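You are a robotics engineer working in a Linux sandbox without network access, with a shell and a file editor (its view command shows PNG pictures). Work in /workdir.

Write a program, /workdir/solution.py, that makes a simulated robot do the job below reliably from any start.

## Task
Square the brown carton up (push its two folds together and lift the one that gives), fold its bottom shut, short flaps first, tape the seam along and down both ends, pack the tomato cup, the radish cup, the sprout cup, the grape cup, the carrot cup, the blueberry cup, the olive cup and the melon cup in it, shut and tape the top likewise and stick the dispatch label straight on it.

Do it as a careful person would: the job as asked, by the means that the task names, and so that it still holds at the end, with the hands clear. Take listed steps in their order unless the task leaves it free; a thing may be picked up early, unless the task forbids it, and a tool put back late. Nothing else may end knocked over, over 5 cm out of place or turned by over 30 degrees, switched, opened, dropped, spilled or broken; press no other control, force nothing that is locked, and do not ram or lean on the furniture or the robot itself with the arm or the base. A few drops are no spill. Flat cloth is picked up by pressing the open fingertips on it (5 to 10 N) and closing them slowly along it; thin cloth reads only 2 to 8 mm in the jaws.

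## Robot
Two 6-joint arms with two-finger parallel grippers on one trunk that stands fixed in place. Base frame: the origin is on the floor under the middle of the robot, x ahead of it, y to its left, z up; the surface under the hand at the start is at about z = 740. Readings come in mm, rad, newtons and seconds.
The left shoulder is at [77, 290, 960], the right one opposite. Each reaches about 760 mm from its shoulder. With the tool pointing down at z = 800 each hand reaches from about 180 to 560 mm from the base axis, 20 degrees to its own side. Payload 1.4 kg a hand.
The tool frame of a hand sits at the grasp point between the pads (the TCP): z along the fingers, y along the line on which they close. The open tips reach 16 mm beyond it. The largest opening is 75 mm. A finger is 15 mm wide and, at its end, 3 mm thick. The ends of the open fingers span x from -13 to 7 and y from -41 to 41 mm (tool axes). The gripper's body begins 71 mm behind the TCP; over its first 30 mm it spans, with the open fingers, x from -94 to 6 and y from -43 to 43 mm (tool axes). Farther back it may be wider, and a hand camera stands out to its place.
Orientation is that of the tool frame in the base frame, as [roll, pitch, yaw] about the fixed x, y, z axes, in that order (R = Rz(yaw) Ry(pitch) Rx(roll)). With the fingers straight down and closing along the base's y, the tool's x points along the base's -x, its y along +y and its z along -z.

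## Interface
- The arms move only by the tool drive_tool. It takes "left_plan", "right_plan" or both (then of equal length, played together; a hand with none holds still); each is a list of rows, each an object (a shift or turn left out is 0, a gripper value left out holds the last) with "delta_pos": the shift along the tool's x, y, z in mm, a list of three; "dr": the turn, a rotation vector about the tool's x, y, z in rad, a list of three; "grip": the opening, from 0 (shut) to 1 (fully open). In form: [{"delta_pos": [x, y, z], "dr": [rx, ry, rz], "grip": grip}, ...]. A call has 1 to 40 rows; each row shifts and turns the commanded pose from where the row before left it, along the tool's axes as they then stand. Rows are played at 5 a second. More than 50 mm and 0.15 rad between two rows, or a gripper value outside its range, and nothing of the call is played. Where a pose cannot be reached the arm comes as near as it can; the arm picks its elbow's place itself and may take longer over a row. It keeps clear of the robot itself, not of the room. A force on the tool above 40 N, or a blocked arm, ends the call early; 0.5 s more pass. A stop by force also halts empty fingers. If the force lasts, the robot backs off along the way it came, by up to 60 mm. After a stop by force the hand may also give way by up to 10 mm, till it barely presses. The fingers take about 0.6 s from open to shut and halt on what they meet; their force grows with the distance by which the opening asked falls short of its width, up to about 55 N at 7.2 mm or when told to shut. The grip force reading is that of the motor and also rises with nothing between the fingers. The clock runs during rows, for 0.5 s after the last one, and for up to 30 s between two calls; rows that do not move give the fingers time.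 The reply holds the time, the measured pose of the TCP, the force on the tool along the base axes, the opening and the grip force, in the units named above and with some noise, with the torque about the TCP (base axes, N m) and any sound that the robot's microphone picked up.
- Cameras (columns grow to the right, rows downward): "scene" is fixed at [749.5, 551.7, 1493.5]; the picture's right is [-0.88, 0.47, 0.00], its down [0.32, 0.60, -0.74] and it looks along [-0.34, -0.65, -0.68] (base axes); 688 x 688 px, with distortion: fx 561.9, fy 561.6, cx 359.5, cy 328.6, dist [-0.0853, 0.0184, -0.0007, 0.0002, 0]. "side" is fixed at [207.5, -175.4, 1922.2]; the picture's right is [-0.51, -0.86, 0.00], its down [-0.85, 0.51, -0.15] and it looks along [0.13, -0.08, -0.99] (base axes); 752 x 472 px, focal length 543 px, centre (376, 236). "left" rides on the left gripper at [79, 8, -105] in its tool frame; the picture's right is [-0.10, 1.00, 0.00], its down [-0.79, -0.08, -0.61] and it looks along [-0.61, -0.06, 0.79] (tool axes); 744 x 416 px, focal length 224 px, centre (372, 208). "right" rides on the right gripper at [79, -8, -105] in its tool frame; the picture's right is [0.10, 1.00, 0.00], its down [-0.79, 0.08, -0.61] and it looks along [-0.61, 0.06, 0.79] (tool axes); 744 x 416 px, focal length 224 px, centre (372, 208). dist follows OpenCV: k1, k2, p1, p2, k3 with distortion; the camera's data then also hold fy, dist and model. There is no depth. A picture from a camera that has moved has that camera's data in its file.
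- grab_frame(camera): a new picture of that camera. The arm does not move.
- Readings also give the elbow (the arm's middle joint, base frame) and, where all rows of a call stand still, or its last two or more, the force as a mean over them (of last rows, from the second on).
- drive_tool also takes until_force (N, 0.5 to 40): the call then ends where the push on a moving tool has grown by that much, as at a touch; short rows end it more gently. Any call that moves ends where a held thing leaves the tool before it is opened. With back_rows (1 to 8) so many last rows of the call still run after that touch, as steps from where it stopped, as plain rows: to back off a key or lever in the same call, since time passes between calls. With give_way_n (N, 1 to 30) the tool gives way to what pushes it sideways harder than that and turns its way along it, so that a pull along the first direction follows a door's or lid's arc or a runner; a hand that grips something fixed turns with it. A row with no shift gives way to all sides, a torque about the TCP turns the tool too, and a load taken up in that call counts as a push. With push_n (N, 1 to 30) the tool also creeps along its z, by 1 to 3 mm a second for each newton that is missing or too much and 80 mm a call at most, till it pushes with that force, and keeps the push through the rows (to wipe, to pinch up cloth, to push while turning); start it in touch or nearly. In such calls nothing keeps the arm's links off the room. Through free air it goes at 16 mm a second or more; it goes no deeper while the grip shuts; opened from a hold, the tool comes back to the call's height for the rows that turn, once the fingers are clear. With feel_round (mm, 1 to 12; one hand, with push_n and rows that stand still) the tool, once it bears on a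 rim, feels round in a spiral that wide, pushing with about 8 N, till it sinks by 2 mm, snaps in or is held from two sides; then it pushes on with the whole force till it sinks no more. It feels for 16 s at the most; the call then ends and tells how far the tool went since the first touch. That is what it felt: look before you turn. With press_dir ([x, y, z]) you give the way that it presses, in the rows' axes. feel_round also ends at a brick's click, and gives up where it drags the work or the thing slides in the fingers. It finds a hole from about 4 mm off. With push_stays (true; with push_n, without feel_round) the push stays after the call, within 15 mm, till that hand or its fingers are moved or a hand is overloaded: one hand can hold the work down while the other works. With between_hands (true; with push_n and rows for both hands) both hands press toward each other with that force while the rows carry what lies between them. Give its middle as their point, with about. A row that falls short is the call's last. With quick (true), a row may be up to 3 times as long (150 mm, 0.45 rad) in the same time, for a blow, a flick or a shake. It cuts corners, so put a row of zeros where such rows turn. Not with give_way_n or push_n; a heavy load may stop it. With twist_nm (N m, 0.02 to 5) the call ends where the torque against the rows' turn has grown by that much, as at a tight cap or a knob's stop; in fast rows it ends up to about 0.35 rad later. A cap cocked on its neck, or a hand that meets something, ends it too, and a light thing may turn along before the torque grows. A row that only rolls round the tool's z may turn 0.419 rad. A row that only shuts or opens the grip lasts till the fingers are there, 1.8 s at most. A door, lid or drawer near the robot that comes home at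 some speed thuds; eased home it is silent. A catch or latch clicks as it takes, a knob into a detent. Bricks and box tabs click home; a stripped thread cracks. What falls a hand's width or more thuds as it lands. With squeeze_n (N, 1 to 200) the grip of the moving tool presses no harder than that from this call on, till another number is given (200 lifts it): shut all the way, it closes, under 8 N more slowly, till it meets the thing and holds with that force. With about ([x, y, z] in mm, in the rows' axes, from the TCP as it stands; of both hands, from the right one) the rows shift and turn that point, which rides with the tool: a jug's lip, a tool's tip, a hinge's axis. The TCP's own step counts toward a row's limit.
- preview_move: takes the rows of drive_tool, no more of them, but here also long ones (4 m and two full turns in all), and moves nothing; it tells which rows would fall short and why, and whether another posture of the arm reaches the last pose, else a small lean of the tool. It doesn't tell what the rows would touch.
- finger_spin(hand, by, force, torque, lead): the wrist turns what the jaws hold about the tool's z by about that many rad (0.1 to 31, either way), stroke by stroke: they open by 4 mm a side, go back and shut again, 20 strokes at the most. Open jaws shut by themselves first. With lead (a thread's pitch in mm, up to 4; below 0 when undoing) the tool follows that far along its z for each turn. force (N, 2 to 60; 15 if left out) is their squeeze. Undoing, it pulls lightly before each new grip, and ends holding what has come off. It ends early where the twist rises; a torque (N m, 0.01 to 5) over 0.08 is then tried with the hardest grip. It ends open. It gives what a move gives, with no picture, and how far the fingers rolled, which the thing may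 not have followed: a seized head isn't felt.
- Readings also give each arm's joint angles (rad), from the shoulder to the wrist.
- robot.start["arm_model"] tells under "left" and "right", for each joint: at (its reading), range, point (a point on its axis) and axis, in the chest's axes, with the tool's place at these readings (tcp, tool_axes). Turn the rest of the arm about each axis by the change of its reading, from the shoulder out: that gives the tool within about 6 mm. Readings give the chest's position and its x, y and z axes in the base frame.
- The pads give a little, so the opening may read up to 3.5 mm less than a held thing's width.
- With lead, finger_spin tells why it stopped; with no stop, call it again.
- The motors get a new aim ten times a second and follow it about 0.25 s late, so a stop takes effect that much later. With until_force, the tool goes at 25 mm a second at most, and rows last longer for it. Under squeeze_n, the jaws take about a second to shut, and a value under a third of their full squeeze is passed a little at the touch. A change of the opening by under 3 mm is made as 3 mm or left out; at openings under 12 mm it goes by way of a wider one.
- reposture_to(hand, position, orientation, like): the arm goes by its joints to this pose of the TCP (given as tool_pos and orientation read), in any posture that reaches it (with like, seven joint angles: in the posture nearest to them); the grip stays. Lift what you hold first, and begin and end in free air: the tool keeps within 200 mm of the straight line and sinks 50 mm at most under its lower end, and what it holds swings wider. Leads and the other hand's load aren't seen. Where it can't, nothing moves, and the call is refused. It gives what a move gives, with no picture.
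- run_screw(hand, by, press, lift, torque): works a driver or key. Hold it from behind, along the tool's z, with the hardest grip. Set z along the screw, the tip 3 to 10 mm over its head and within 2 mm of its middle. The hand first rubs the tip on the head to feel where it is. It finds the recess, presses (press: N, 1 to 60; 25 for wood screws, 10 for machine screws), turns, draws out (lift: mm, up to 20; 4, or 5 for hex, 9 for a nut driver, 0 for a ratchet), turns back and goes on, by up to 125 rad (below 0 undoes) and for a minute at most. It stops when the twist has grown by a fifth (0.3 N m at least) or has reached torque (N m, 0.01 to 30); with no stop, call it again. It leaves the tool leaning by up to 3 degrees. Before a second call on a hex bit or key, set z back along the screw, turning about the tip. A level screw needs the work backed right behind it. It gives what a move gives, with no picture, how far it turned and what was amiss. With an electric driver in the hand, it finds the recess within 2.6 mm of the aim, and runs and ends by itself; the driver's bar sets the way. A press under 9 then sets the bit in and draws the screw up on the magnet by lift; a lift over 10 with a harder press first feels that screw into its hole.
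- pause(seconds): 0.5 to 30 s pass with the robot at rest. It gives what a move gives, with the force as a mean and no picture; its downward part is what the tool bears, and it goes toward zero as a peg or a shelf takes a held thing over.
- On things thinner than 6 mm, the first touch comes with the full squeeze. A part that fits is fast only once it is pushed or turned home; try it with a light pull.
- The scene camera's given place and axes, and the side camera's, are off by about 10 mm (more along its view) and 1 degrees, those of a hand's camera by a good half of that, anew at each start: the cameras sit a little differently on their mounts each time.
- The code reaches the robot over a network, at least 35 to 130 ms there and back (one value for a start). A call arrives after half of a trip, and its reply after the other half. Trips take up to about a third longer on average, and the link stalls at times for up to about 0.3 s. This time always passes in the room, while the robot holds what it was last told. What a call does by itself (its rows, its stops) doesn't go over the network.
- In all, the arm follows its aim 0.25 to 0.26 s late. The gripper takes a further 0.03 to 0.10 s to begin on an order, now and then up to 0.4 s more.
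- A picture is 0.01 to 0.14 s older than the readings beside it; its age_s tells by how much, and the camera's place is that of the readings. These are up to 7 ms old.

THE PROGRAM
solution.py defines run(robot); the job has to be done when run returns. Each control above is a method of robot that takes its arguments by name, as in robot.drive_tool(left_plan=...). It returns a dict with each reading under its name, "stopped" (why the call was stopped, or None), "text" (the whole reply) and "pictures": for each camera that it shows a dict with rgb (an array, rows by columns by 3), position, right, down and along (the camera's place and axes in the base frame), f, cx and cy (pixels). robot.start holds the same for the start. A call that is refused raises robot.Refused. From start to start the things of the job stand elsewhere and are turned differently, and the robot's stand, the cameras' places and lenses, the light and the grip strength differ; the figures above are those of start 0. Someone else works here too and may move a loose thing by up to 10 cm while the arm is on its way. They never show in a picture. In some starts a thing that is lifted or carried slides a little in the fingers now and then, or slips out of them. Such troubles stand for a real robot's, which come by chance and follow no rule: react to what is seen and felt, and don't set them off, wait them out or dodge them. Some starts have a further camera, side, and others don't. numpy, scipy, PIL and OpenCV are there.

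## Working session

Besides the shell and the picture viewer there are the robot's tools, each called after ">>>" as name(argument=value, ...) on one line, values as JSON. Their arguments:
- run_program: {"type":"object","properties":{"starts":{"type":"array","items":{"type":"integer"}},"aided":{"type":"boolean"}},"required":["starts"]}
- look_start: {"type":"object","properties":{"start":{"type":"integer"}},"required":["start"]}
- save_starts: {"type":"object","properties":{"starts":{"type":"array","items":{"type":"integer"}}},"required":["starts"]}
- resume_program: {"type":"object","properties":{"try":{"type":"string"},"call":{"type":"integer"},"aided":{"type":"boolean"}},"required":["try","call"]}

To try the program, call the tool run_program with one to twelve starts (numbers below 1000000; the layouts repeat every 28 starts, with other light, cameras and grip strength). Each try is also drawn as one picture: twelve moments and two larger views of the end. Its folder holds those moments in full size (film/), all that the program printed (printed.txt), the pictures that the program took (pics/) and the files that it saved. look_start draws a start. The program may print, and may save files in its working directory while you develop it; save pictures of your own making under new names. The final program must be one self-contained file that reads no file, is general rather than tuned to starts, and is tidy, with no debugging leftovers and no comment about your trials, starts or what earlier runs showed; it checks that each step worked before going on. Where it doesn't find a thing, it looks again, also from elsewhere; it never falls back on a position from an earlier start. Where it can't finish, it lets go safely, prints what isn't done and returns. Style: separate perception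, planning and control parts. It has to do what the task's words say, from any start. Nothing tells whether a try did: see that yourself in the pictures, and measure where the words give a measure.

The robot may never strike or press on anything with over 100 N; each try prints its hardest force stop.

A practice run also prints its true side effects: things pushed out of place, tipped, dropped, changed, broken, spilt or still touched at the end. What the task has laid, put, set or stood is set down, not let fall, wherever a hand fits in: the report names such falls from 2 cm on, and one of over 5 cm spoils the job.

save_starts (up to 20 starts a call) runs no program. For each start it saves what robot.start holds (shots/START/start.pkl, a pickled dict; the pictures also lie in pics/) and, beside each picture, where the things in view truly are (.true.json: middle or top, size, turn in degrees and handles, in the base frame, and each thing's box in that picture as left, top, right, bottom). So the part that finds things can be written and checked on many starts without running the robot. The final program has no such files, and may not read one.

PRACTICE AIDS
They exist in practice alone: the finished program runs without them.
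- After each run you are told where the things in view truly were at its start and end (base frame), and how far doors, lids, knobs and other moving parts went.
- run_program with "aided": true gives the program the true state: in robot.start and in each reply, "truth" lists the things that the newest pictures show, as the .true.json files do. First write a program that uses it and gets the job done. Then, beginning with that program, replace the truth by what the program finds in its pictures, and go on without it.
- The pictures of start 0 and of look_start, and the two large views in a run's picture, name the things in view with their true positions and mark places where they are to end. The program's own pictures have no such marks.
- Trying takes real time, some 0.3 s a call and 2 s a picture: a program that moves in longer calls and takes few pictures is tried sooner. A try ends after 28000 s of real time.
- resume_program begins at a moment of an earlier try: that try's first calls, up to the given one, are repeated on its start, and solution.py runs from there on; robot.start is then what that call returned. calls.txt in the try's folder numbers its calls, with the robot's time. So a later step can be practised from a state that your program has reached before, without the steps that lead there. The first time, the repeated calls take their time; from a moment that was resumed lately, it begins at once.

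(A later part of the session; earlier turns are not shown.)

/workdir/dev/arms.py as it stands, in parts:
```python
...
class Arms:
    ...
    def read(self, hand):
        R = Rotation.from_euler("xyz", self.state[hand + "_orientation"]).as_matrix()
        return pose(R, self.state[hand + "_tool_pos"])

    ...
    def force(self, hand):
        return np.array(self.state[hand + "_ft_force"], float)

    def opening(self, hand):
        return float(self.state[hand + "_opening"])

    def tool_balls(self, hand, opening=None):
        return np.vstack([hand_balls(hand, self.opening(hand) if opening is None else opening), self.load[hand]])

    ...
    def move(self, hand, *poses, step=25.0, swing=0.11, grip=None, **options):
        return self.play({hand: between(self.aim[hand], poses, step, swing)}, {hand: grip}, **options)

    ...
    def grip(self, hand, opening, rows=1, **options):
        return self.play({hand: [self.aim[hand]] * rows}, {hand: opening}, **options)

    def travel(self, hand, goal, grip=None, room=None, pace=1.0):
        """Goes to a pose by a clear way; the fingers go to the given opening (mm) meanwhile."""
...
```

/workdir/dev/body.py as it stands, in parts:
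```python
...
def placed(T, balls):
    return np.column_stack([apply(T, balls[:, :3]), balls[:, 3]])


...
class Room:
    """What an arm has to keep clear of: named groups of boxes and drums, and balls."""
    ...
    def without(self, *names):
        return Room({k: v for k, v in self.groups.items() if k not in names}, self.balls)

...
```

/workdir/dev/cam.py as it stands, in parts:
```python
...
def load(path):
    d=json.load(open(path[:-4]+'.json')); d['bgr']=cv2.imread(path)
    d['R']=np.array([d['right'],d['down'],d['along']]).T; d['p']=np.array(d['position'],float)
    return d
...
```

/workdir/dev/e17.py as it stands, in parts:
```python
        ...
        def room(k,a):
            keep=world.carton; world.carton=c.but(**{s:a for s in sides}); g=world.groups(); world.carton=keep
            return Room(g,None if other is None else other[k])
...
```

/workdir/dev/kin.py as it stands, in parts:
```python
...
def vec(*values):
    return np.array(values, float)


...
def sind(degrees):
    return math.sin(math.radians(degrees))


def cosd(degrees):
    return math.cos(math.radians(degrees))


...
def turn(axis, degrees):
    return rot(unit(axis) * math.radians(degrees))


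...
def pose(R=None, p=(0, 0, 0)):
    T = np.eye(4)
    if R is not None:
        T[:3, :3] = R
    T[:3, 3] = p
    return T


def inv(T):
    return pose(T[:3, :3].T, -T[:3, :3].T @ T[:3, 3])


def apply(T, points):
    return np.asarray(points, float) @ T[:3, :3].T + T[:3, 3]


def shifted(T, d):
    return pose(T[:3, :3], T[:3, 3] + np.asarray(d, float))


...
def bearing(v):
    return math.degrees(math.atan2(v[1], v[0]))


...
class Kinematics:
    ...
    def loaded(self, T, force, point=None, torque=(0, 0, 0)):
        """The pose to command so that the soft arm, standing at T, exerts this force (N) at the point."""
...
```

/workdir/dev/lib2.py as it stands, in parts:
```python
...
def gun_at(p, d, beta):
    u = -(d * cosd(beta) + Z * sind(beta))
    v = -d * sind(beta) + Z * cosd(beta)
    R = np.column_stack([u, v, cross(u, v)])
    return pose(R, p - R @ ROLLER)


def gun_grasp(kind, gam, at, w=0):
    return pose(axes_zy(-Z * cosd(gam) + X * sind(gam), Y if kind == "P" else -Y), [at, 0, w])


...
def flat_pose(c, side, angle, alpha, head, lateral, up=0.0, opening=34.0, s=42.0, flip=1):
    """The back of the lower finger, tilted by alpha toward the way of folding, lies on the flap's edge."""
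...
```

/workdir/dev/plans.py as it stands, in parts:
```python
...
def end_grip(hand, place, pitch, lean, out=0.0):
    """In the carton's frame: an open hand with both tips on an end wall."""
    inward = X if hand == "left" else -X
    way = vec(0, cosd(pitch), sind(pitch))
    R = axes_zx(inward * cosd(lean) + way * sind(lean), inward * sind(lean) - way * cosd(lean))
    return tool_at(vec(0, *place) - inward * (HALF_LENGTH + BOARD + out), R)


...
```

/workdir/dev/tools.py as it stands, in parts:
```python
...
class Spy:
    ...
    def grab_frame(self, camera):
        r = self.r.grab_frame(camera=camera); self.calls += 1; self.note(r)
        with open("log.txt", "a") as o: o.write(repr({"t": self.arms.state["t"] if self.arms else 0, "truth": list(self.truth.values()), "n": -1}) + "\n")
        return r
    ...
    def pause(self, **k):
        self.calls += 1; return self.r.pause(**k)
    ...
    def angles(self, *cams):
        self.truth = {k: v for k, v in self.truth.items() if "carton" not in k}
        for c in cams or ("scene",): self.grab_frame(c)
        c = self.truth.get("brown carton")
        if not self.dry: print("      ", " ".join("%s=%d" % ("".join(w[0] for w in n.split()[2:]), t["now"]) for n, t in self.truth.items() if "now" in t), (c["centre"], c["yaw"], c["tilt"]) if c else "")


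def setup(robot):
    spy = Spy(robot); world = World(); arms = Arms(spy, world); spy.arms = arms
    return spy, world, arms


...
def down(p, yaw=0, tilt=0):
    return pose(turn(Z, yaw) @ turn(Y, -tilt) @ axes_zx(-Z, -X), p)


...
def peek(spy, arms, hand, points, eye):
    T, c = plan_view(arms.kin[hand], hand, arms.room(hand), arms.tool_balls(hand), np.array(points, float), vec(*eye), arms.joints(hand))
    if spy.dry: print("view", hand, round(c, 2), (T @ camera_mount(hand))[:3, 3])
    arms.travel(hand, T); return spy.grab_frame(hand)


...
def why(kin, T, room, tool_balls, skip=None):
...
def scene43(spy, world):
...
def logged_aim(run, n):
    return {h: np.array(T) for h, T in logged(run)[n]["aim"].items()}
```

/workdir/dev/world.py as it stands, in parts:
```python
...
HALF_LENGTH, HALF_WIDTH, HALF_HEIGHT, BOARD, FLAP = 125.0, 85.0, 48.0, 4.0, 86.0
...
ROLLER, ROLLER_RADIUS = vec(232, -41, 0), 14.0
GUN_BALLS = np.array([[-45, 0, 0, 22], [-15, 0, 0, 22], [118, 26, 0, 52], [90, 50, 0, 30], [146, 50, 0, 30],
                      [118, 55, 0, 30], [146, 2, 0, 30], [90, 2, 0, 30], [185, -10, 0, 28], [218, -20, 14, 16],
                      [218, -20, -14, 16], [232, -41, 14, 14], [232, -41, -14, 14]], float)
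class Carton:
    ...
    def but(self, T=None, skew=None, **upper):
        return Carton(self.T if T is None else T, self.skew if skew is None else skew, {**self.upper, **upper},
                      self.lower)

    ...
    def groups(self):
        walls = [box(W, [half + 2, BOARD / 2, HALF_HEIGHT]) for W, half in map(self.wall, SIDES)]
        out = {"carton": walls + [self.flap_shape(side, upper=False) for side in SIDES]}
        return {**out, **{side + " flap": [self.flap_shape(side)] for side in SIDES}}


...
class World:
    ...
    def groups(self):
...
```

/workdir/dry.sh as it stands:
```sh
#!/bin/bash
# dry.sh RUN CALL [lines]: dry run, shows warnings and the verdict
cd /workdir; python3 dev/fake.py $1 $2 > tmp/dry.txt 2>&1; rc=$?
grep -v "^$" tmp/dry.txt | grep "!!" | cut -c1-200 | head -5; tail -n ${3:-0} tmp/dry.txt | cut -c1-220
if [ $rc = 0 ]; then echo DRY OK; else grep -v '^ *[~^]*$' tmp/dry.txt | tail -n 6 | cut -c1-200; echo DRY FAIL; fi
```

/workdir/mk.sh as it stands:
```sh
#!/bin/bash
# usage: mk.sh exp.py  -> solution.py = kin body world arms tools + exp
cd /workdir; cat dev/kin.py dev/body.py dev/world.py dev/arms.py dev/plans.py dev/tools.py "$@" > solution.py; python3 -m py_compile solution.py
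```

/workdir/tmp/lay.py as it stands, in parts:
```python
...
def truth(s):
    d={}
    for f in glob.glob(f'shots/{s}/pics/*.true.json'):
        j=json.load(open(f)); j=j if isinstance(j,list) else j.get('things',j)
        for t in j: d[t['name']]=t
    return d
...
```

```bash
cd /workdir && cat >> dev/lib2.py <<'EOF'
def gun_truth(spy):
    t = spy.truth["red tape gun"]
    return pose(turn(Z, t["yaw"]), t["handles"][0])


def flat_fold(spy,arms,c,side,keys,head,lat,back=()):
    h='left'; K=arms.kin[h]
    arms.travel(h,flat_pose(c,side,0,keys[0][1],head,lat,30,flip=-1)[0],grip=34)
    for a,al,F in keys:
        T,p,n,_=flat_pose(c,side,a,al,head,lat,8 if a<40 else 0,flip=-1)
        arms.move(h,K.loaded(T,n*F,p),step=8,swing=0.08)
    spy.angles('scene')
    if back:
        arms.state=spy.pause(seconds=6)
        arms.move(h,*[flat_pose(c,side,a,al,head,lat,up,flip=-1)[0] for a,al,up in back],step=12); spy.angles('scene')


def fetch_gun(spy,world,arms):
    h='right'; G0=world.gun; world.gun=None
    P=gun_grasp('P',0,10,0); Q=gun_grasp('Q',0,40,0)
    arms.travel(h,shifted(G0@P,Z*120),grip=52); arms.move(h,G0@P); arms.grip(h,0,2,squeeze_n=200)
    G1=pose(turn(Z,52),[310,-425,769])
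    arms.move(h,shifted(G0@P,Z*40),shifted(G1@P,Z*40),G1@P,step=15); arms.grip(h,52,2)
    arms.move(h,shifted(G1@P,Z*110)); spy.grab_frame('right')
    if not spy.dry: G1=gun_truth(spy); print(G1[:3,3],bearing(G1[:3,0]))
    return G1


def take_gun(spy,world,arms,G1):
    h='right'; Q=gun_grasp('Q',0,40,0)
    arms.travel(h,shifted(G1@Q,Z*110)); arms.move(h,G1@Q); arms.grip(h,0,2); print(arms.opening(h))
    arms.move(h,shifted(G1@Q,Z*100),step=15); arms.load[h]=placed(inv(Q),GUN_BALLS)
    return Q


EOF
cat > dev/e22.py <<'EOF'

def run(robot):
    spy,world,arms=setup(robot); spy.verbose=False
    scene43(spy,world); c=world.carton=world.carton.but(left=95,right=95); ex=c.T[:3,0]
    G1=fetch_gun(spy,world,arms)
    arms.travel('right',down(vec(250,-430,950),0))
    T=c.T@end_grip('left',(0,-20),-50,25,15); arms.travel('left',T,grip=75); arms.move('left',shifted(T,ex*110),step=8); arms.move('left',shifted(T,ex*80))
    if spy.dry: c=world.carton=c.but(shifted(c.T,ex*95))
    else: scene43(spy,world); c=world.carton=world.carton.but(left=95,right=95)
    world.gun=None
    flat_fold(spy,arms,c,'near',[(0,16,3),(8,16,8),(20,15,10),(35,12,9),(50,8,8),(65,2,8),(78,-4,8),(90,-6,10)],-35,-65,[(78,-4,0),(60,0,0),(50,3,15),(50,3,70)])
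    c=world.carton=c.but(near=50)
    flat_fold(spy,arms,c,'far',[(0,18,3),(8,18,8),(20,17,10),(35,15,9),(50,12,8),(65,7,11),(78,3,15),(90,0,18)],-35,-65)
    if not spy.dry: scene43(spy,world)
    c=world.carton=world.carton.but(left=95,right=95,near=90,far=90); world.gun=None; h='right'; K=arms.kin[h]
    Q=take_gun(spy,world,arms,G1)
    d=-c.T[:3,0]
    if spy.dry:
        for x,z,bs in ((143,-5,(80,90,100,110,120,130)),(0,64,(30,50,70,90)),(-143,-30,(0,15,30,45,60))):
            for b in bs: print(x,z,b,why(K,gun_at(apply(c.T,[x,0,z]),d,b)@Q,Room(world.groups()),arms.tool_balls(h,22),[45,46]))
    arms.travel(h,gun_at(apply(c.T,[175,0,-5]),d,100)@Q); spy.angles('scene','side','right','left')
    print(spy.truth.get('red tape gun'))
EOF
./mk.sh dev/lib2.py dev/e22.py && ./dry.sh 54 129 16
```

```text
143 -5 80 j2 0.39 carton/b42 8
143 -5 90 j2 0.36 carton/b42 17
143 -5 100 j2 0.33 carton/b43 21
143 -5 110 j2 0.30 carton/b43 22
143 -5 120 j2 0.27 carton/b43 23
143 -5 130 j2 0.27 carton/b43 23
0 64 30 j4 0.43 far flap/b44 23
0 64 50 j4 0.51 far flap/b44 22
0 64 70 j4 0.64 far flap/b44 18
0 64 90 j2 0.73 far flap/b44 12
-143 -30 0 j2 -0.06 robot/b55 -14
-143 -30 15 j4 0.30 carton/b44 6
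-143 -30 30 j4 0.32 carton/b44 -1
-143 -30 45 j4 0.35 carton/b44 -7
-143 -30 60 j4 0.39 carton/b42 -17
None
DRY OK
```

>>> resume_program(try="054_start11", call=129, aided=true)

```text
start 11: the program ran to its end; ended at 242 s after 47 calls; force stops 0; side effects: cup carton back bottom is still touched; cup gun is still touched; cup carton front bottom is still touched; picture: runs/059_start11/film.png
truly, at the start (base frame, mm): brown carton middle [435.0, 65.0, 742.0], turned -90.0 degrees; tomato cup middle [408.0, 251.0, 770.0], turned 72.0 degrees; brown carton inside top [393.0, 65.0, 828.0], turned -90.0 degrees; radish cup middle [323.0, -532.0, 770.0], turned 174.0 degrees; sprout cup middle [404.0, 373.0, 770.0], turned 97.0 degrees; grape cup middle [504.0, 273.0, 770.0], turned 157.0 degrees; carrot cup middle [660.0, 352.0, 770.0], turned 110.0 degrees; blueberry cup middle [569.0, 384.0, 770.0], turned 164.0 degrees; olive cup middle [620.0, 210.0, 770.0], turned -94.0 degrees; melon cup middle [778.0, 278.0, 770.0], turned -145.0 degrees; dispatch label middle [510.0, -475.0, 815.0], turned -90.0 degrees; brown carton back bottom flap middle [344.0, -105.0, 752.0], turned to 0.0 degrees (shut 90.0, open 0.0); brown carton front bottom flap middle [344.0, 65.0, 742.0], turned to 0.0 degrees (shut 90.0, open 0.0); brown carton left bottom flap middle [348.0, 105.0, 749.0], turned to 0.0 degrees (shut 90.0, open 0.0); brown carton back wall middle [435.0, -105.0, 752.0], turned to 178.0 degrees (shut 90.0, open 0.0); brown carton left wall middle [435.0, 105.0, 749.0], turned to 2.0 degrees (shut 90.0, open 0.0)
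truly, at the end (base frame, mm): brown carton middle [315.0, -84.0, 874.0], turned -86.0 degrees; tomato cup middle [346.0, 475.0, 770.0], turned 82.0 degrees; radish cup middle [323.0, -532.0, 770.0], turned 174.0 degrees; sprout cup middle [414.0, 380.0, 770.0], turned 100.0 degrees; grape cup middle [475.0, 489.0, 770.0], turned 155.0 degrees; carrot cup middle [660.0, 352.0, 770.0], turned 110.0 degrees; blueberry cup middle [569.0, 384.0, 770.0], turned 164.0 degrees; olive cup middle [620.0, 210.0, 770.0], turned -94.0 degrees; melon cup middle [778.0, 278.0, 770.0], turned -145.0 degrees; dispatch label middle [510.0, -475.0, 815.0], turned -90.0 degrees; brown carton back bottom flap middle [446.0, -78.0, 923.0], turned to 88.5 degrees (shut 90.0, open 0.0); red tape gun middle [419.0, -335.0, 985.0], turned 124.0 degrees; brown carton left bottom flap middle [396.0, 4.0, 912.0], turned to 97.8 degrees (shut 90.0, open 0.0); brown carton back wall middle [489.0, -75.0, 874.0], turned to 90.8 degrees (shut 90.0, open 0.0); brown carton left wall middle [394.0, 47.0, 874.0], turned to 89.2 degrees (shut 90.0, open 0.0); brown carton front bottom flap middle [358.0, -81.0, 922.0], turned to 90.6 degrees (shut 90.0, open 0.0)
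truly, parts that move: brown carton back bottom flap turns from 90 (shut) to 0 (open) degrees: 0 at the start, 0 to 88.5 on the way, 88.5 at the end; brown carton front bottom flap turns from 90 (shut) to 0 (open) degrees: 0 at the start, 0 to 90.9 on the way, 90.6 at the end; brown carton left bottom flap turns from 90 (shut) to 0 (open) degrees: 0 at the start, 0 to 104 on the way, 97.8 at the end; brown carton back wall turns from 90 (shut) to 0 (open) degrees: 178 at the start, 88.3 to 178 on the way, 90.8 at the end; brown carton left wall turns from 90 (shut) to 0 (open) degrees: 2 at the start, 2 to 91.7 on the way, 89.2 at the end; brown carton right bottom flap turns from 90 (shut) to 0 (open) degrees: 99.8 at the start, 99.7 to 99.8 on the way, 99.7 at the end; brown carton right wall turns from 90 (shut) to 0 (open) degrees: 91.7 at the start, 91.7 to 91.7 on the way, 91.7 at the end; brown carton left top flap turns from 90 (shut) to 0 (open) degrees: 0.5 at the start, 0.5 to 0.5 on the way, 0.5 at the end
[ 312. -422.  769.] 52.99999999999999
       lbf=104 bbf=0 bw=90 lw=89 fbf=90 ([317.0, -85.0, 874.0], -86.0, 90)
       bbf=0 fbf=53 lbf=97 lw=88 bw=91 ([309.0, -85.0, 874.0], -86.0, 90)
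       bbf=88 lbf=97 bw=90 lw=89 fbf=90 ([315.0, -84.0, 874.0], -86.0, 90)
21.8
       bbf=88 lbf=97 bw=90 lw=89 fbf=90 ([315.0, -84.0, 874.0], -86.0, 90)
{'name': 'red tape gun', 'centre': [419.0, -335.0, 985.0], 'size': [307.0, 125.0, 58.0], 'yaw': 124.0, 'tilt': 83, 'foot_top_z': [820.0, 1149.0], 'handles': [[430.0, -334.0, 1079.0]]}
```

```bash
cd /workdir && tail -6 runs/059_start11/calls.txt | tr '\n' ';'; python3 mont.py 59 scene,right,left,side 2 0.8 -4: 2>&1; ls runs/059_start11/pics/*.png | tail -5; python3 - <<'EOF'
import cv2,glob,numpy as np
f=lambda n: cv2.imread(sorted(glob.glob('/workdir/runs/059_start11/pics/*_%s.png'%n))[-1])
a=cv2.resize(f('scene')[60:400,200:560],None,fx=1.5,fy=1.5); b=f('right'); c=f('left')
out=np.zeros((832,540+744,3),np.uint8); out[:510,:540]=a; out[:416,540:]=b; out[416:,540:]=c; out[510:,:540]=f('side')[75:397,106:646]
cv2.imwrite('/workdir/tmp/m.png',out)
EOF
```

```text
171 240.6 s drive_tool;172 241.4 s drive_tool;173 241.5 s grab_frame;174 241.6 s grab_frame;175 241.7 s grab_frame;176 241.8 s grab_frame;runs/059_start11 4 (1100, 1204, 3)
runs/059_start11/pics/205_scene.png
runs/059_start11/pics/213_scene.png
runs/059_start11/pics/214_side.png
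runs/059_start11/pics/215_right.png
runs/059_start11/pics/216_left.png
```

View /workdir/tmp/m.png

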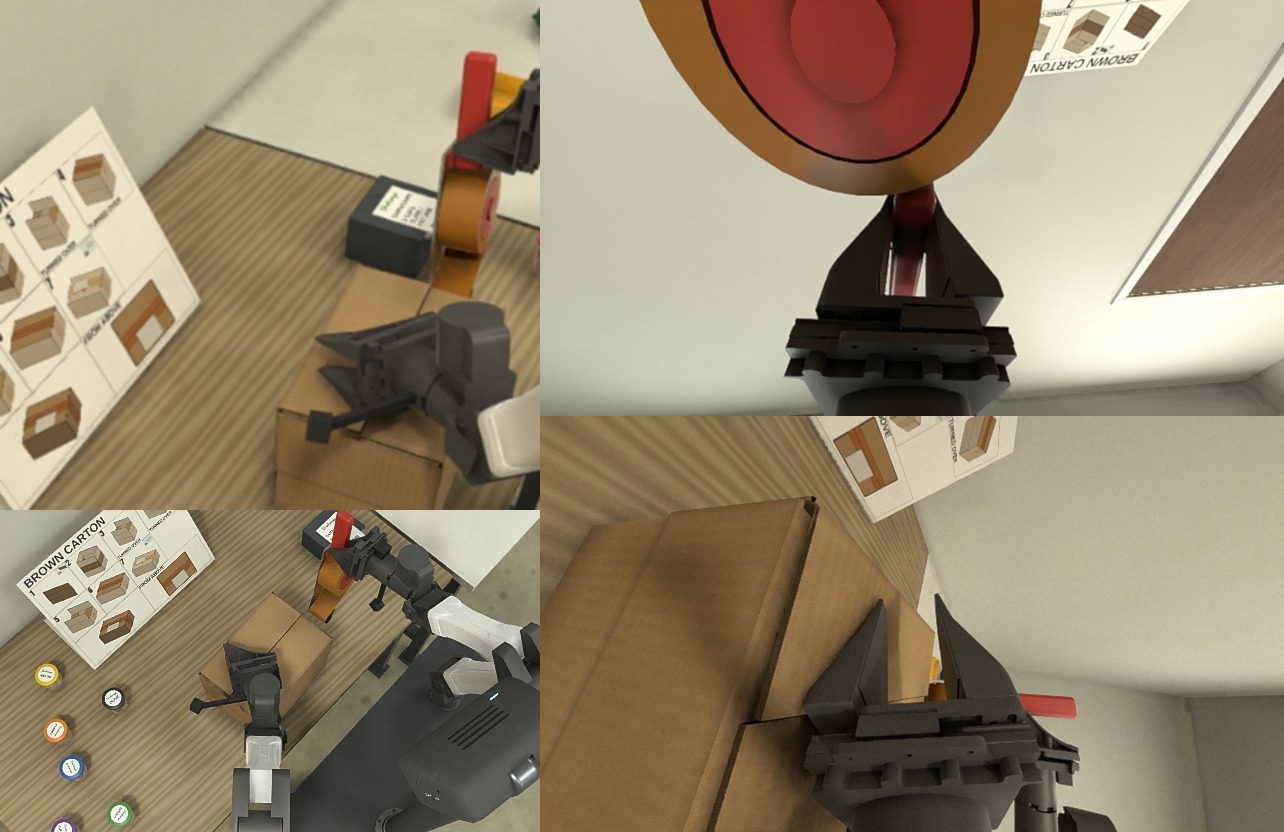

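```bash
cd /workdir && cat >> dev/lib2.py <<'EOF'
def roller_path(c, Q, K):
    """s: way along the tape from the right top edge (negative down the wall)."""
    ex = c.T[:3, 0]; top, end = HALF_HEIGHT + 2, HALF_LENGTH + BOARD
    def at(kind, s, beta, F=0.0, off=0.0):
        if kind == 'right': p, n = vec(end, 0, top - s), X
        elif kind == 'rc': p, n = vec(end, 0, top), X * cosd(s) + Z * sind(s)
        elif kind == 'top': p, n = vec(s, 0, top), Z
        elif kind == 'lc': p, n = vec(-end, 0, top), Z * cosd(s) - X * sind(s)
        else: p, n = vec(-end, 0, top - s), -X
        p, n = apply(c.T, p + n * (ROLLER_RADIUS + off)), c.T[:3, :3] @ n
        return K.loaded(gun_at(p, -ex, beta) @ Q, -n * F, p), p
    return at


EOF
cat > dev/e23.py <<'EOF'

def run(robot):
    spy,world,arms=setup(robot); spy.verbose=False
    scene43(spy,world); c=world.carton=world.carton.but(left=95,right=95,near=90,far=90); h='right'; K=arms.kin[h]; world.gun=None
    arms.aim.update(logged_aim(59,43))
    Q=gun_grasp('Q',0,40,0); arms.load[h]=placed(inv(Q),GUN_BALLS); at=roller_path(c,Q,K)
    def go(*a,snap=()):
        T,p=at(*a); arms.move(h,T,step=8,swing=0.06)
        G=arms.read(h)@inv(Q); e=c.T[:3,:3].T@(apply(G,ROLLER)-p)
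        if not spy.dry: print(a,'err',e,'b%.0f'%math.degrees(math.atan2(-G[2,0],G[2,1])),arms.force(h),end='')
        spy.angles('scene',*snap)
    go('right',55,100,0,12); go('right',55,100,2); go('right',55,100,5,snap=['side']); go('right',25,100,5); go('right',0,100,5,snap=['side'])
    go('rc',45,97,6); go('rc',90,92,8); go('top',90,85,8,snap=['side']); go('top',50,80,8); go('top',15,75,8,snap=['side'])
    print([n for n in spy.truth if 'cup' not in n and 'carton' not in n])
    arms.move('left',shifted(arms.read('left'),Z*15),shifted(arms.read('left'),Z*50+Y*150),step=12); spy.angles('scene','side')
EOF
grep -c . runs/059_start11/log.txt; python3 - <<'EOF'
L=[eval(l) for l in open('/workdir/runs/059_start11/log.txt')]
print([(d['n'],d['s']['t']) for d in L if d['n']>0][-3:])
EOF
./mk.sh dev/lib2.py dev/e23.py && ./dry.sh 59 176 3
```

```text
46
[(41, 235.7), (42, 240.6), (43, 241.4)]
['dispatch label', 'red tape gun']
DRY OK
```

>>> resume_program(try="059_start11", call=176, aided=true)

```text
start 11: the program ran to its end; ended at 264 s after 28 calls; force stops 0; side effects: cup gun is still touched; picture: runs/060_start11/film.png
truly, at the start (base frame, mm): brown carton middle [435.0, 65.0, 742.0], turned -90.0 degrees; tomato cup middle [408.0, 251.0, 770.0], turned 72.0 degrees; brown carton inside top [393.0, 65.0, 828.0], turned -90.0 degrees; radish cup middle [323.0, -532.0, 770.0], turned 174.0 degrees; sprout cup middle [404.0, 373.0, 770.0], turned 97.0 degrees; grape cup middle [504.0, 273.0, 770.0], turned 157.0 degrees; carrot cup middle [660.0, 352.0, 770.0], turned 110.0 degrees; blueberry cup middle [569.0, 384.0, 770.0], turned 164.0 degrees; olive cup middle [620.0, 210.0, 770.0], turned -94.0 degrees; melon cup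 middle [778.0, 278.0, 770.0], turned -145.0 degrees; dispatch label middle [510.0, -475.0, 815.0], turned -90.0 degrees; brown carton back bottom flap middle [344.0, -105.0, 752.0], turned to 0.0 degrees (shut 90.0, open 0.0); brown carton front bottom flap middle [344.0, 65.0, 742.0], turned to 0.0 degrees (shut 90.0, open 0.0); brown carton left bottom flap middle [348.0, 105.0, 749.0], turned to 0.0 degrees (shut 90.0, open 0.0); brown carton back wall middle [435.0, -105.0, 752.0], turned to 178.0 degrees (shut 90.0, open 0.0); brown carton left wall middle [435.0, 105.0, 749.0], turned to 2.0 degrees (shut 90.0, open 0.0)
truly, at the end (base frame, mm): brown carton middle [310.0, -85.0, 874.0], turned -86.0 degrees; tomato cup middle [346.0, 475.0, 770.0], turned 82.0 degrees; brown carton inside top [397.0, -79.0, 916.0], turned -86.0 degrees; radish cup middle [323.0, -532.0, 770.0], turned 174.0 degrees; sprout cup middle [414.0, 380.0, 770.0], turned 100.0 degrees; grape cup middle [475.0, 489.0, 770.0], turned 155.0 degrees; carrot cup middle [660.0, 352.0, 770.0], turned 110.0 degrees; blueberry cup middle [569.0, 384.0, 770.0], turned 164.0 degrees; olive cup middle [620.0, 210.0, 770.0], turned -94.0 degrees; melon cup middle [778.0, 278.0, 770.0], turned -145.0 degrees; dispatch label middle [510.0, -475.0, 815.0], turned -90.0 degrees; red tape gun middle [399.0, -136.0, 1084.0], turned -98.0 degrees; brown carton left wall middle [389.0, 46.0, 874.0], turned to 89.2 degrees (shut 90.0, open 0.0); brown carton left bottom flap middle [391.0, 4.0, 911.0], turned to 99.9 degrees (shut 90.0, open 0.0); brown carton back bottom flap middle [441.0, -79.0, 922.0], turned to 90.6 degrees (shut 90.0, open 0.0); brown carton front bottom flap middle [353.0, -82.0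, 921.0], turned to 90.7 degrees (shut 90.0, open 0.0)
truly, parts that move: brown carton back bottom flap turns from 90 (shut) to 0 (open) degrees: 0 at the start, 0 to 90.6 on the way, 90.6 at the end; brown carton front bottom flap turns from 90 (shut) to 0 (open) degrees: 0 at the start, 0 to 90.9 on the way, 90.7 at the end; brown carton left bottom flap turns from 90 (shut) to 0 (open) degrees: 0 at the start, 0 to 103.9 on the way, 99.9 at the end; brown carton back wall turns from 90 (shut) to 0 (open) degrees: 178 at the start, 88.3 to 178 on the way, 90.8 at the end; brown carton left wall turns from 90 (shut) to 0 (open) degrees: 2 at the start, 2 to 91.7 on the way, 89.2 at the end; brown carton right bottom flap turns from 90 (shut) to 0 (open) degrees: 99.8 at the start, 99.7 to 99.8 on the way, 99.7 at the end; brown carton right wall turns from 90 (shut) to 0 (open) degrees: 91.7 at the start, 91.7 to 91.7 on the way, 91.7 at the end; brown carton left top flap turns from 90 (shut) to 0 (open) degrees: 0.5 at the start, 0.5 to 0.5 on the way, 0.5 at the end
('right', 55, 100, 0, 12) err [-0.3 -0.5  1.3] b99 [ 2.3 -1.6 -9.2]       bbf=88 lbf=97 bw=90 lw=89 ([315.0, -85.0, 874.0], -86.0, 90)
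('right', 55, 100, 2) err [-9.  -4.4  0.4] b101 [ 1.1 -0.8 -3.2]       bbf=88 lbf=97 bw=90 lw=89 ([315.0, -85.0, 874.0], -86.0, 90)
('right', 55, 100, 5) err [-15.5  -6.5   2.5] b102 [ 2.9 -4.3 -5.7]       bbf=88 lbf=97 bw=90 lw=89 ([315.0, -85.0, 874.0], -86.0, 90)
('right', 25, 100, 5) err [-15.9  -9.5   1.1] b102 [ 1.5 -4.5 -8.2]       bbf=88 lbf=97 bw=90 lw=89 ([315.0, -85.0, 874.0], -86.0, 90)
('right', 0, 100, 5) err [-16.1 -11.   -0.3] b102 [ 1.1 -3.5 -8.2]       bbf=88 lbf=97 bw=90 lw=89 ([315.0, -85.0, 874.0], -86.0, 90)
('rc', 45, 97, 6) err [-12.9 -27.5 -22.1] b98 [ 0.6 -3.  -7. ]       bbf=88 lbf=97 bw=90 lw=89 ([315.0, -85.0, 874.0], -86.0, 90)
('rc', 90, 92, 8) err [ 13.8 -44.  -42.8] b88 [-0.9 -1.2 -6. ]       bbf=88 lbf=97 bw=90 lw=89 ([315.0, -85.0, 874.0], -86.0, 90)
('top', 90, 85, 8) err [ 32.3 -41.3 -41.3] b77 [-1.2 -2.5 -2.1]       bbf=88 lbf=97 bw=90 lw=89 ([315.0, -85.0, 874.0], -86.0, 90)
('top', 50, 80, 8) err [ 69.4 -41.6 -33.8] b65 [-1.4 -9.2 -7.6]       bbf=88 lbf=97 bw=90 lw=89 ([315.0, -85.0, 874.0], -86.0, 90)
('top', 15, 75, 8) err [ 79.6 -24.9  -8.7] b58 [-1.9 -6.4  1.7]       bbf=88 lbf=98 bw=90 lw=89 ([315.0, -85.0, 874.0], -86.0, 90)
['dispatch label', 'red tape gun']
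       lw=89 lbf=99 bbf=90 fbf=90 ([310.0, -85.0, 874.0], -86.0, 90)
```

```bash
cd /workdir && python3 mont.py 60 scene 4 1.3 1:12 340,70,580,330; cp tmp/m.png tmp/m1.png; python3 mont.py 60 side 5 1.3 : 320,60,512,260; python3 - <<'EOF'
import cv2,numpy as np
a=cv2.imread('/workdir/tmp/m1.png'); b=cv2.imread('/workdir/tmp/m.png'); W=max(a.shape[1],b.shape[1])
p=lambda i: np.pad(i,((0,0),(0,W-i.shape[1]),(0,0)))
cv2.imwrite('/workdir/tmp/m.png',np.vstack([p(a),p(b)]))
EOF
```

```text
runs/060_start11 11 (1014, 1248, 3)
runs/060_start11 5 (260, 1250, 3)
```

View /workdir/tmp/m.png

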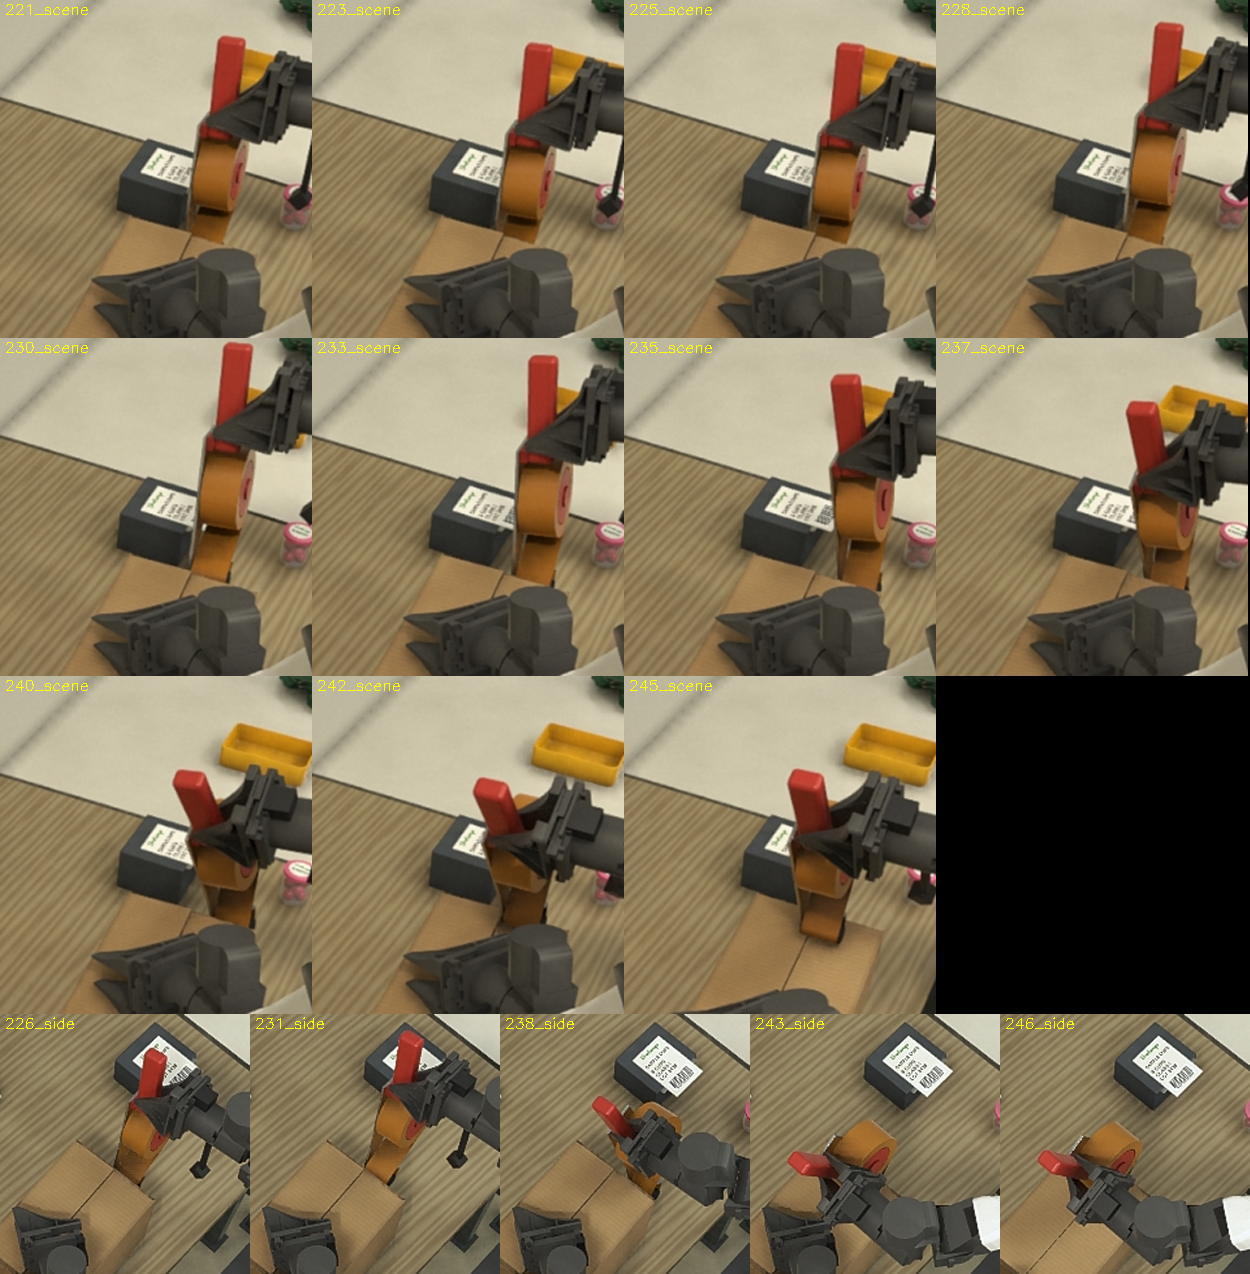

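```bash
cd /workdir && tail -1 runs/060_start11/calls.txt; python3 - <<'EOF'
import numpy as np
L=[eval(l) for l in open('/workdir/runs/060_start11/log.txt')]
print([(d['n'],d['s']['right_opening']) for d in L if d['n']>0])
for d in L:
    if d['n']<0:
        g=[t for t in d['truth'] if t['name']=='red tape gun']
        if g: print(round(d['t']),np.array(g[0]['centre'])-g[0]['handles'][0],g[0]['handles'][0],g[0]['yaw'],g[0]['tilt'],g[0]['foot_top_z'],end=' | ')
L=[eval(l) for l in open('/workdir/runs/059_start11/log.txt')]
print([t for d in L if d['n']<0 for t in d['truth'] if t['name']=='red tape gun'][0])
EOF
cat > dev/e24.py <<'EOF'

def run(robot):
    spy,world,arms=setup(robot); spy.verbose=False
    scene43(spy,world); c=world.carton=world.carton.but(left=95,right=95,near=90,far=90); h='right'; K=arms.kin[h]; world.gun=None
    arms.aim.update(logged_aim(60,26))
    Q=gun_grasp('Q',0,40,0); arms.load[h]=placed(inv(Q),GUN_BALLS); at=roller_path(c,Q,K)
    def go(*a,snap=()):
        T,p=at(*a); arms.move(h,T,step=8,swing=0.06)
        G=arms.read(h)@inv(Q); e=c.T[:3,:3].T@(apply(G,ROLLER)-p)
        if not spy.dry: print(a,'err',e,'b%.0f'%math.degrees(math.atan2(-G[2,0],G[2,1])),arms.force(h),arms.opening(h),end='')
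        spy.angles('scene',*snap)
    go('top',-30,75,5); go('top',-80,70,5,snap=['side'])
    go('top',-80,70,0,40,snap=['side'])
EOF
./mk.sh dev/lib2.py dev/e24.py && ./dry.sh 60 204 0
```

```text
204 264.0 s grab_frame
[(2, 21.8), (4, 21.8), (6, 21.8), (9, 21.8), (11, 21.8), (14, 21.8), (16, 21.8), (18, 21.8), (21, 21.8), (23, 21.8), (26, 21.8)]
242 [-10.  -1. -95.] [431.0, -334.0, 1082.0] 122.0 84 [823.0, 1151.0] | 243 [-10.  -2. -94.] [429.0, -315.0, 1082.0] 124.0 84 [824.0, 1152.0] | 244 [-10.  -1. -95.] [428.0, -299.0, 1081.0] 124.0 84 [822.0, 1151.0] | 246 [-10.   1. -94.] [428.0, -299.0, 1081.0] 124.0 84 [822.0, 1152.0] | 246 [-10.   1. -94.] [428.0, -299.0, 1081.0] 124.0 84 [822.0, 1152.0] | 247 [-11.   1. -94.] [425.0, -299.0, 1109.0] 124.0 83 [850.0, 1180.0] | 249 [-11.   0. -94.] [423.0, -298.0, 1133.0] 125.0 83 [874.0, 1204.0] | 249 [-11.   0. -94.] [423.0, -298.0, 1133.0] 125.0 83 [874.0, 1204.0] | 250 [-17.  -7. -93.] [420.0, -281.0, 1126.0] 150.0 79 [870.0, 1196.0] | 252 [-23. -24. -89.] [416.0, -257.0, 1117.0] -165.0 75 [869.0, 1187.0] | 254 [-19. -42. -83.] [411.0, -191.0, 1123.0] -128.0 77 [873.0, 1207.0] | 254 [-19. -42. -83.] [411.0, -191.0, 1123.0] -128.0 77 [873.0, 1207.0] | 257 [-18. -61. -71.] [407.0, -139.0, 1123.0] -113.0 78 [885.0, 1219.0] | 259 [-10. -65. -69.] [405.0, -82.0, 1150.0] -101.0 85 [917.0, 1246.0] | 259 [ -8. -62. -71.] [405.0, -79.0, 1154.0] -99.0 85 [917.0, 1248.0] | 264 [ -6. -60. -74.] [405.0, -76.0, 1158.0] -98.0 86 [917.0, 1250.0] | 264 [ -6. -60. -74.] [405.0, -76.0, 1158.0] -98.0 86 [917.0, 1250.0] | {'name': 'red tape gun', 'centre': [354.0, -337.0, 769.0], 'size': [307.0, 125.0, 58.0], 'yaw': 53.0, 'tilt': 0, 'foot_top_z': [740.0, 798.0], 'handles': [[312.0, -422.0, 769.0]]}
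DRY OK
```

>>> resume_program(try="060_start11", call=204, aided=true)

```text
start 11: the program ran to its end; ended at 272 s after 9 calls; force stops 0; side effects: cup gun is still touched; picture: runs/061_start11/film.png
truly, at the start (base frame, mm): brown carton middle [435.0, 65.0, 742.0], turned -90.0 degrees; tomato cup middle [408.0, 251.0, 770.0], turned 72.0 degrees; brown carton inside top [393.0, 65.0, 828.0], turned -90.0 degrees; radish cup middle [323.0, -532.0, 770.0], turned 174.0 degrees; sprout cup middle [404.0, 373.0, 770.0], turned 97.0 degrees; grape cup middle [504.0, 273.0, 770.0], turned 157.0 degrees; carrot cup middle [660.0, 352.0, 770.0], turned 110.0 degrees; blueberry cup middle [569.0, 384.0, 770.0], turned 164.0 degrees; olive cup middle [620.0, 210.0, 770.0], turned -94.0 degrees; melon cup middle [778.0, 278.0, 770.0], turned -145.0 degrees; dispatch label middle [510.0, -475.0, 815.0], turned -90.0 degrees; brown carton back bottom flap middle [344.0, -105.0, 752.0], turned to 0.0 degrees (shut 90.0, open 0.0); brown carton front bottom flap middle [344.0, 65.0, 742.0], turned to 0.0 degrees (shut 90.0, open 0.0); brown carton left bottom flap middle [348.0, 105.0, 749.0], turned to 0.0 degrees (shut 90.0, open 0.0); brown carton back wall middle [435.0, -105.0, 752.0], turned to 178.0 degrees (shut 90.0, open 0.0); brown carton left wall middle [435.0, 105.0, 749.0], turned to 2.0 degrees (shut 90.0, open 0.0)
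truly, at the end (base frame, mm): brown carton middle [312.0, -85.0, 874.0], turned -86.0 degrees; tomato cup middle [346.0, 475.0, 770.0], turned 82.0 degrees; radish cup middle [323.0, -532.0, 770.0], turned 174.0 degrees; sprout cup middle [414.0, 380.0, 770.0], turned 100.0 degrees; grape cup middle [475.0, 489.0, 770.0], turned 155.0 degrees; carrot cup middle [660.0, 352.0, 770.0], turned 110.0 degrees; blueberry cup middle [569.0, 384.0, 770.0], turned 164.0 degrees; olive cup middle [620.0, 210.0, 770.0], turned -94.0 degrees; melon cup middle [778.0, 278.0, 770.0], turned -145.0 degrees; dispatch label middle [510.0, -475.0, 815.0], turned -90.0 degrees; red tape gun middle [388.0, -7.0, 1130.0], turned -89.0 degrees; brown carton left wall middle [391.0, 46.0, 874.0], turned to 89.2 degrees (shut 90.0, open 0.0); brown carton left bottom flap middle [393.0, 3.0, 912.0], turned to 97.9 degrees (shut 90.0, open 0.0); brown carton back bottom flap middle [443.0, -79.0, 922.0], turned to 90.7 degrees (shut 90.0, open 0.0); brown carton left top flap middle [391.0, 46.0, 787.0], turned to 0.5 degrees (shut 90.0, open 0.0); brown carton back wall middle [486.0, -76.0, 874.0], turned to 90.8 degrees (shut 90.0, open 0.0)
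truly, parts that move: brown carton back bottom flap turns from 90 (shut) to 0 (open) degrees: 0 at the start, 0 to 90.7 on the way, 90.7 at the end; brown carton front bottom flap turns from 90 (shut) to 0 (open) degrees: 0 at the start, 0 to 90.7 on the way, 90.3 at the end; brown carton left bottom flap turns from 90 (shut) to 0 (open) degrees: 0 at the start, 0 to 99.9 on the way, 97.9 at the end; brown carton back wall turns from 90 (shut) to 0 (open) degrees: 178 at the start, 90.8 to 178 on the way, 90.8 at the end; brown carton left wall turns from 90 (shut) to 0 (open) degrees: 2 at the start, 2 to 89.2 on the way, 89.2 at the end; brown carton right bottom flap turns from 90 (shut) to 0 (open) degrees: 99.5 at the start, 99.5 to 99.5 on the way, 99.5 at the end; brown carton left top flap turns from 90 (shut) to 0 (open) degrees: 0.5 at the start, 0.5 to 0.5 on the way, 0.5 at the end
  2 266.4 go:1066          R[ 389  -41 1129] e[-4  1 10] a5 F[1 0 1] o21.8 heard: rip
('top', -30, 75, 5) err [18.7 -1.4 -3. ] b70 [0.9 0.  1.2] 21.8       lw=89 lbf=97 bbf=90 fbf=90 ([311.0, -85.0, 874.0], -86.0, 90)
('top', -80, 70, 5) err [13.2  1.2 -4.4] b66 [-1.8 -5.4 -3.4] 21.8       lw=89 lbf=97 bbf=90 ltf=0 fbf=90 ([312.0, -85.0, 874.0], -86.0, 90)
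  7 271.3 go:1066          R[ 383   32 1175] e[-6  5  2] a4 F[ 3  4 -1] o21.8 heard: snap
('top', -80, 70, 0, 40) err [0.1 4.7 3.3] b68 [ 2.7  4.2 -1.4] 21.8       lw=89 lbf=97 bbf=90 ltf=0 bw=90 ([312.0, -85.0, 874.0], -86.0, 90)
```

```bash
cd /workdir && python3 mont.py last scene 4 1.3 : 300,70,540,330
```

```text
runs/061_start11 4 (338, 1248, 3)
```

View /workdir/tmp/m.png

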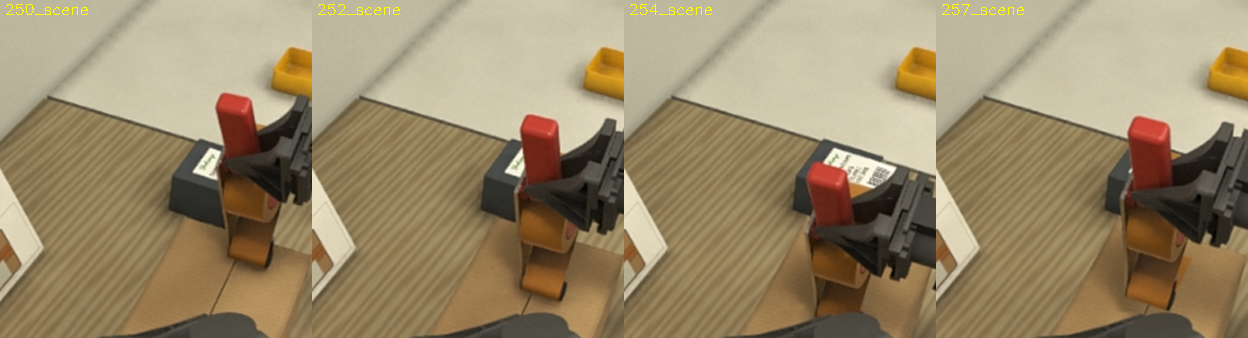

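```bash
cd /workdir && tail -4 runs/061_start11/calls.txt | tr '\n' ' '; cat > dev/e24.py <<'EOF'

def run(robot):
    spy,world,arms=setup(robot); spy.verbose=False
    scene43(spy,world); c=world.carton=world.carton.but(left=95,right=95,near=90,far=90); h='right'; K=arms.kin[h]; world.gun=None
    arms.aim.update(logged_aim(60,26)); arms.aim[h]=logged_aim(61,4)[h]
    Q=gun_grasp('Q',0,40,0); arms.load[h]=placed(inv(Q),GUN_BALLS); at=roller_path(c,Q,K)
    keep=world.carton
    peek(spy,arms,'left',apply(c.T,[[-129,0,50],[-129,0,-50],[-50,0,50]]),apply(c.T,[-260,190,60]))
    def go(*a,snap=()):
        T,p=at(*a); arms.move(h,T,step=8,swing=0.06)
        G=arms.read(h)@inv(Q); e=c.T[:3,:3].T@(apply(G,ROLLER)-p)
        if not spy.dry: print(a,'err',e,'b%.0f'%math.degrees(math.atan2(-G[2,0],G[2,1])),arms.force(h),end='')
        else: print(a,why(K,T,arms.room(h).without(*c.groups()),arms.tool_balls(h)))
        spy.angles('scene','left')
    go('top',-115,55,5); go('lc',10,45,4); go('lc',60,35,2); go('left',10,25,1,2); go('left',45,20,1,2); go('left',75,20,1,2); go('left',75,20,3)
    go('left',75,35,1); go('left',75,35,0,25); go('left',75,35,0,50)
EOF
./mk.sh dev/lib2.py dev/e24.py && ./dry.sh 61 210 12
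```

```text
210 269.1 s grab_frame 211 271.3 s drive_tool 212 271.4 s grab_frame 213 271.5 s grab_frame view left 0.54 [591.2 221.1 992.6]
('top', -115, 55, 5) j4 0.39 robot/b54 47 arm 92
('lc', 10, 45, 4) j4 0.34 robot/b54 68 arm 36
('lc', 60, 35, 2) j4 0.30 robot/b54 82 arm -5
('left', 10, 25, 1, 2) j4 0.29 robot/b55 77 arm -34
('left', 45, 20, 1, 2) j4 0.28 robot/b57 70 arm -26
('left', 75, 20, 1, 2) j4 0.28 robot/b49 52 arm -27
('left', 75, 20, 3) j4 0.26 robot/b49 53 arm -26
('left', 75, 35, 1) j4 0.31 robot/b54 82 arm 0
('left', 75, 35, 0, 25) j4 0.30 robot/b55 77 arm -20
('left', 75, 35, 0, 50) j4 0.29 robot/b57 66 arm -39
DRY OK
```

```bash
cd /workdir && python3 - <<'EOF'
s=open('dev/e24.py').read()
s=s.replace("    peek(spy,arms,'left',apply(c.T,[[-129,0,50],[-129,0,-50],[-50,0,50]]),apply(c.T,[-260,190,60]))\n","    arms.travel('left',down(vec(230,600,950),60))\n").replace("spy.angles('scene','left')","spy.angles('scene')")
s+='''    arms.move(h,shifted(arms.aim[h],Z*110)); arms.travel(h,gun_at(vec(400,-330,900),Y,90)@Q); spy.angles('scene','side')
'''
open('dev/e24.py','w').write(s)
EOF
./mk.sh dev/lib2.py dev/e24.py && ./dry.sh 61 210 10
```

```text
 23 292.7 run:1075         R[ 372  245 1100] e[-4  0 -3] a4 F[0 0 0] o21.8 !! right margin 0.05 q=[1.33, 1.2, 0.44, -0.26, 2.81, -1.18]
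('lc', 10, 45, 4) j4 0.34 robot/b54 68 arm 152
('lc', 60, 35, 2) j4 0.30 robot/b54 82 arm 112
('left', 10, 25, 1, 2) j4 0.29 robot/b55 77 arm 88
('left', 45, 20, 1, 2) j4 0.28 robot/b57 70 arm 79
('left', 75, 20, 1, 2) j4 0.28 robot/b49 52 arm 86
('left', 75, 20, 3) j4 0.26 robot/b49 53 arm 89
('left', 75, 35, 1) j4 0.31 robot/b54 82 arm 109
('left', 75, 35, 0, 25) j4 0.30 robot/b55 77 arm 88
('left', 75, 35, 0, 50) j4 0.29 robot/b57 66 arm 69
 23 292.7 run:1075         R[ 372  245 1100] e[-4  0 -3] a4 F[0 0 0] o21.8 !! right margin 0.05 q=[1.33, 1.2, 0.44, -0.26, 2.81, -1.18]
DRY OK
```

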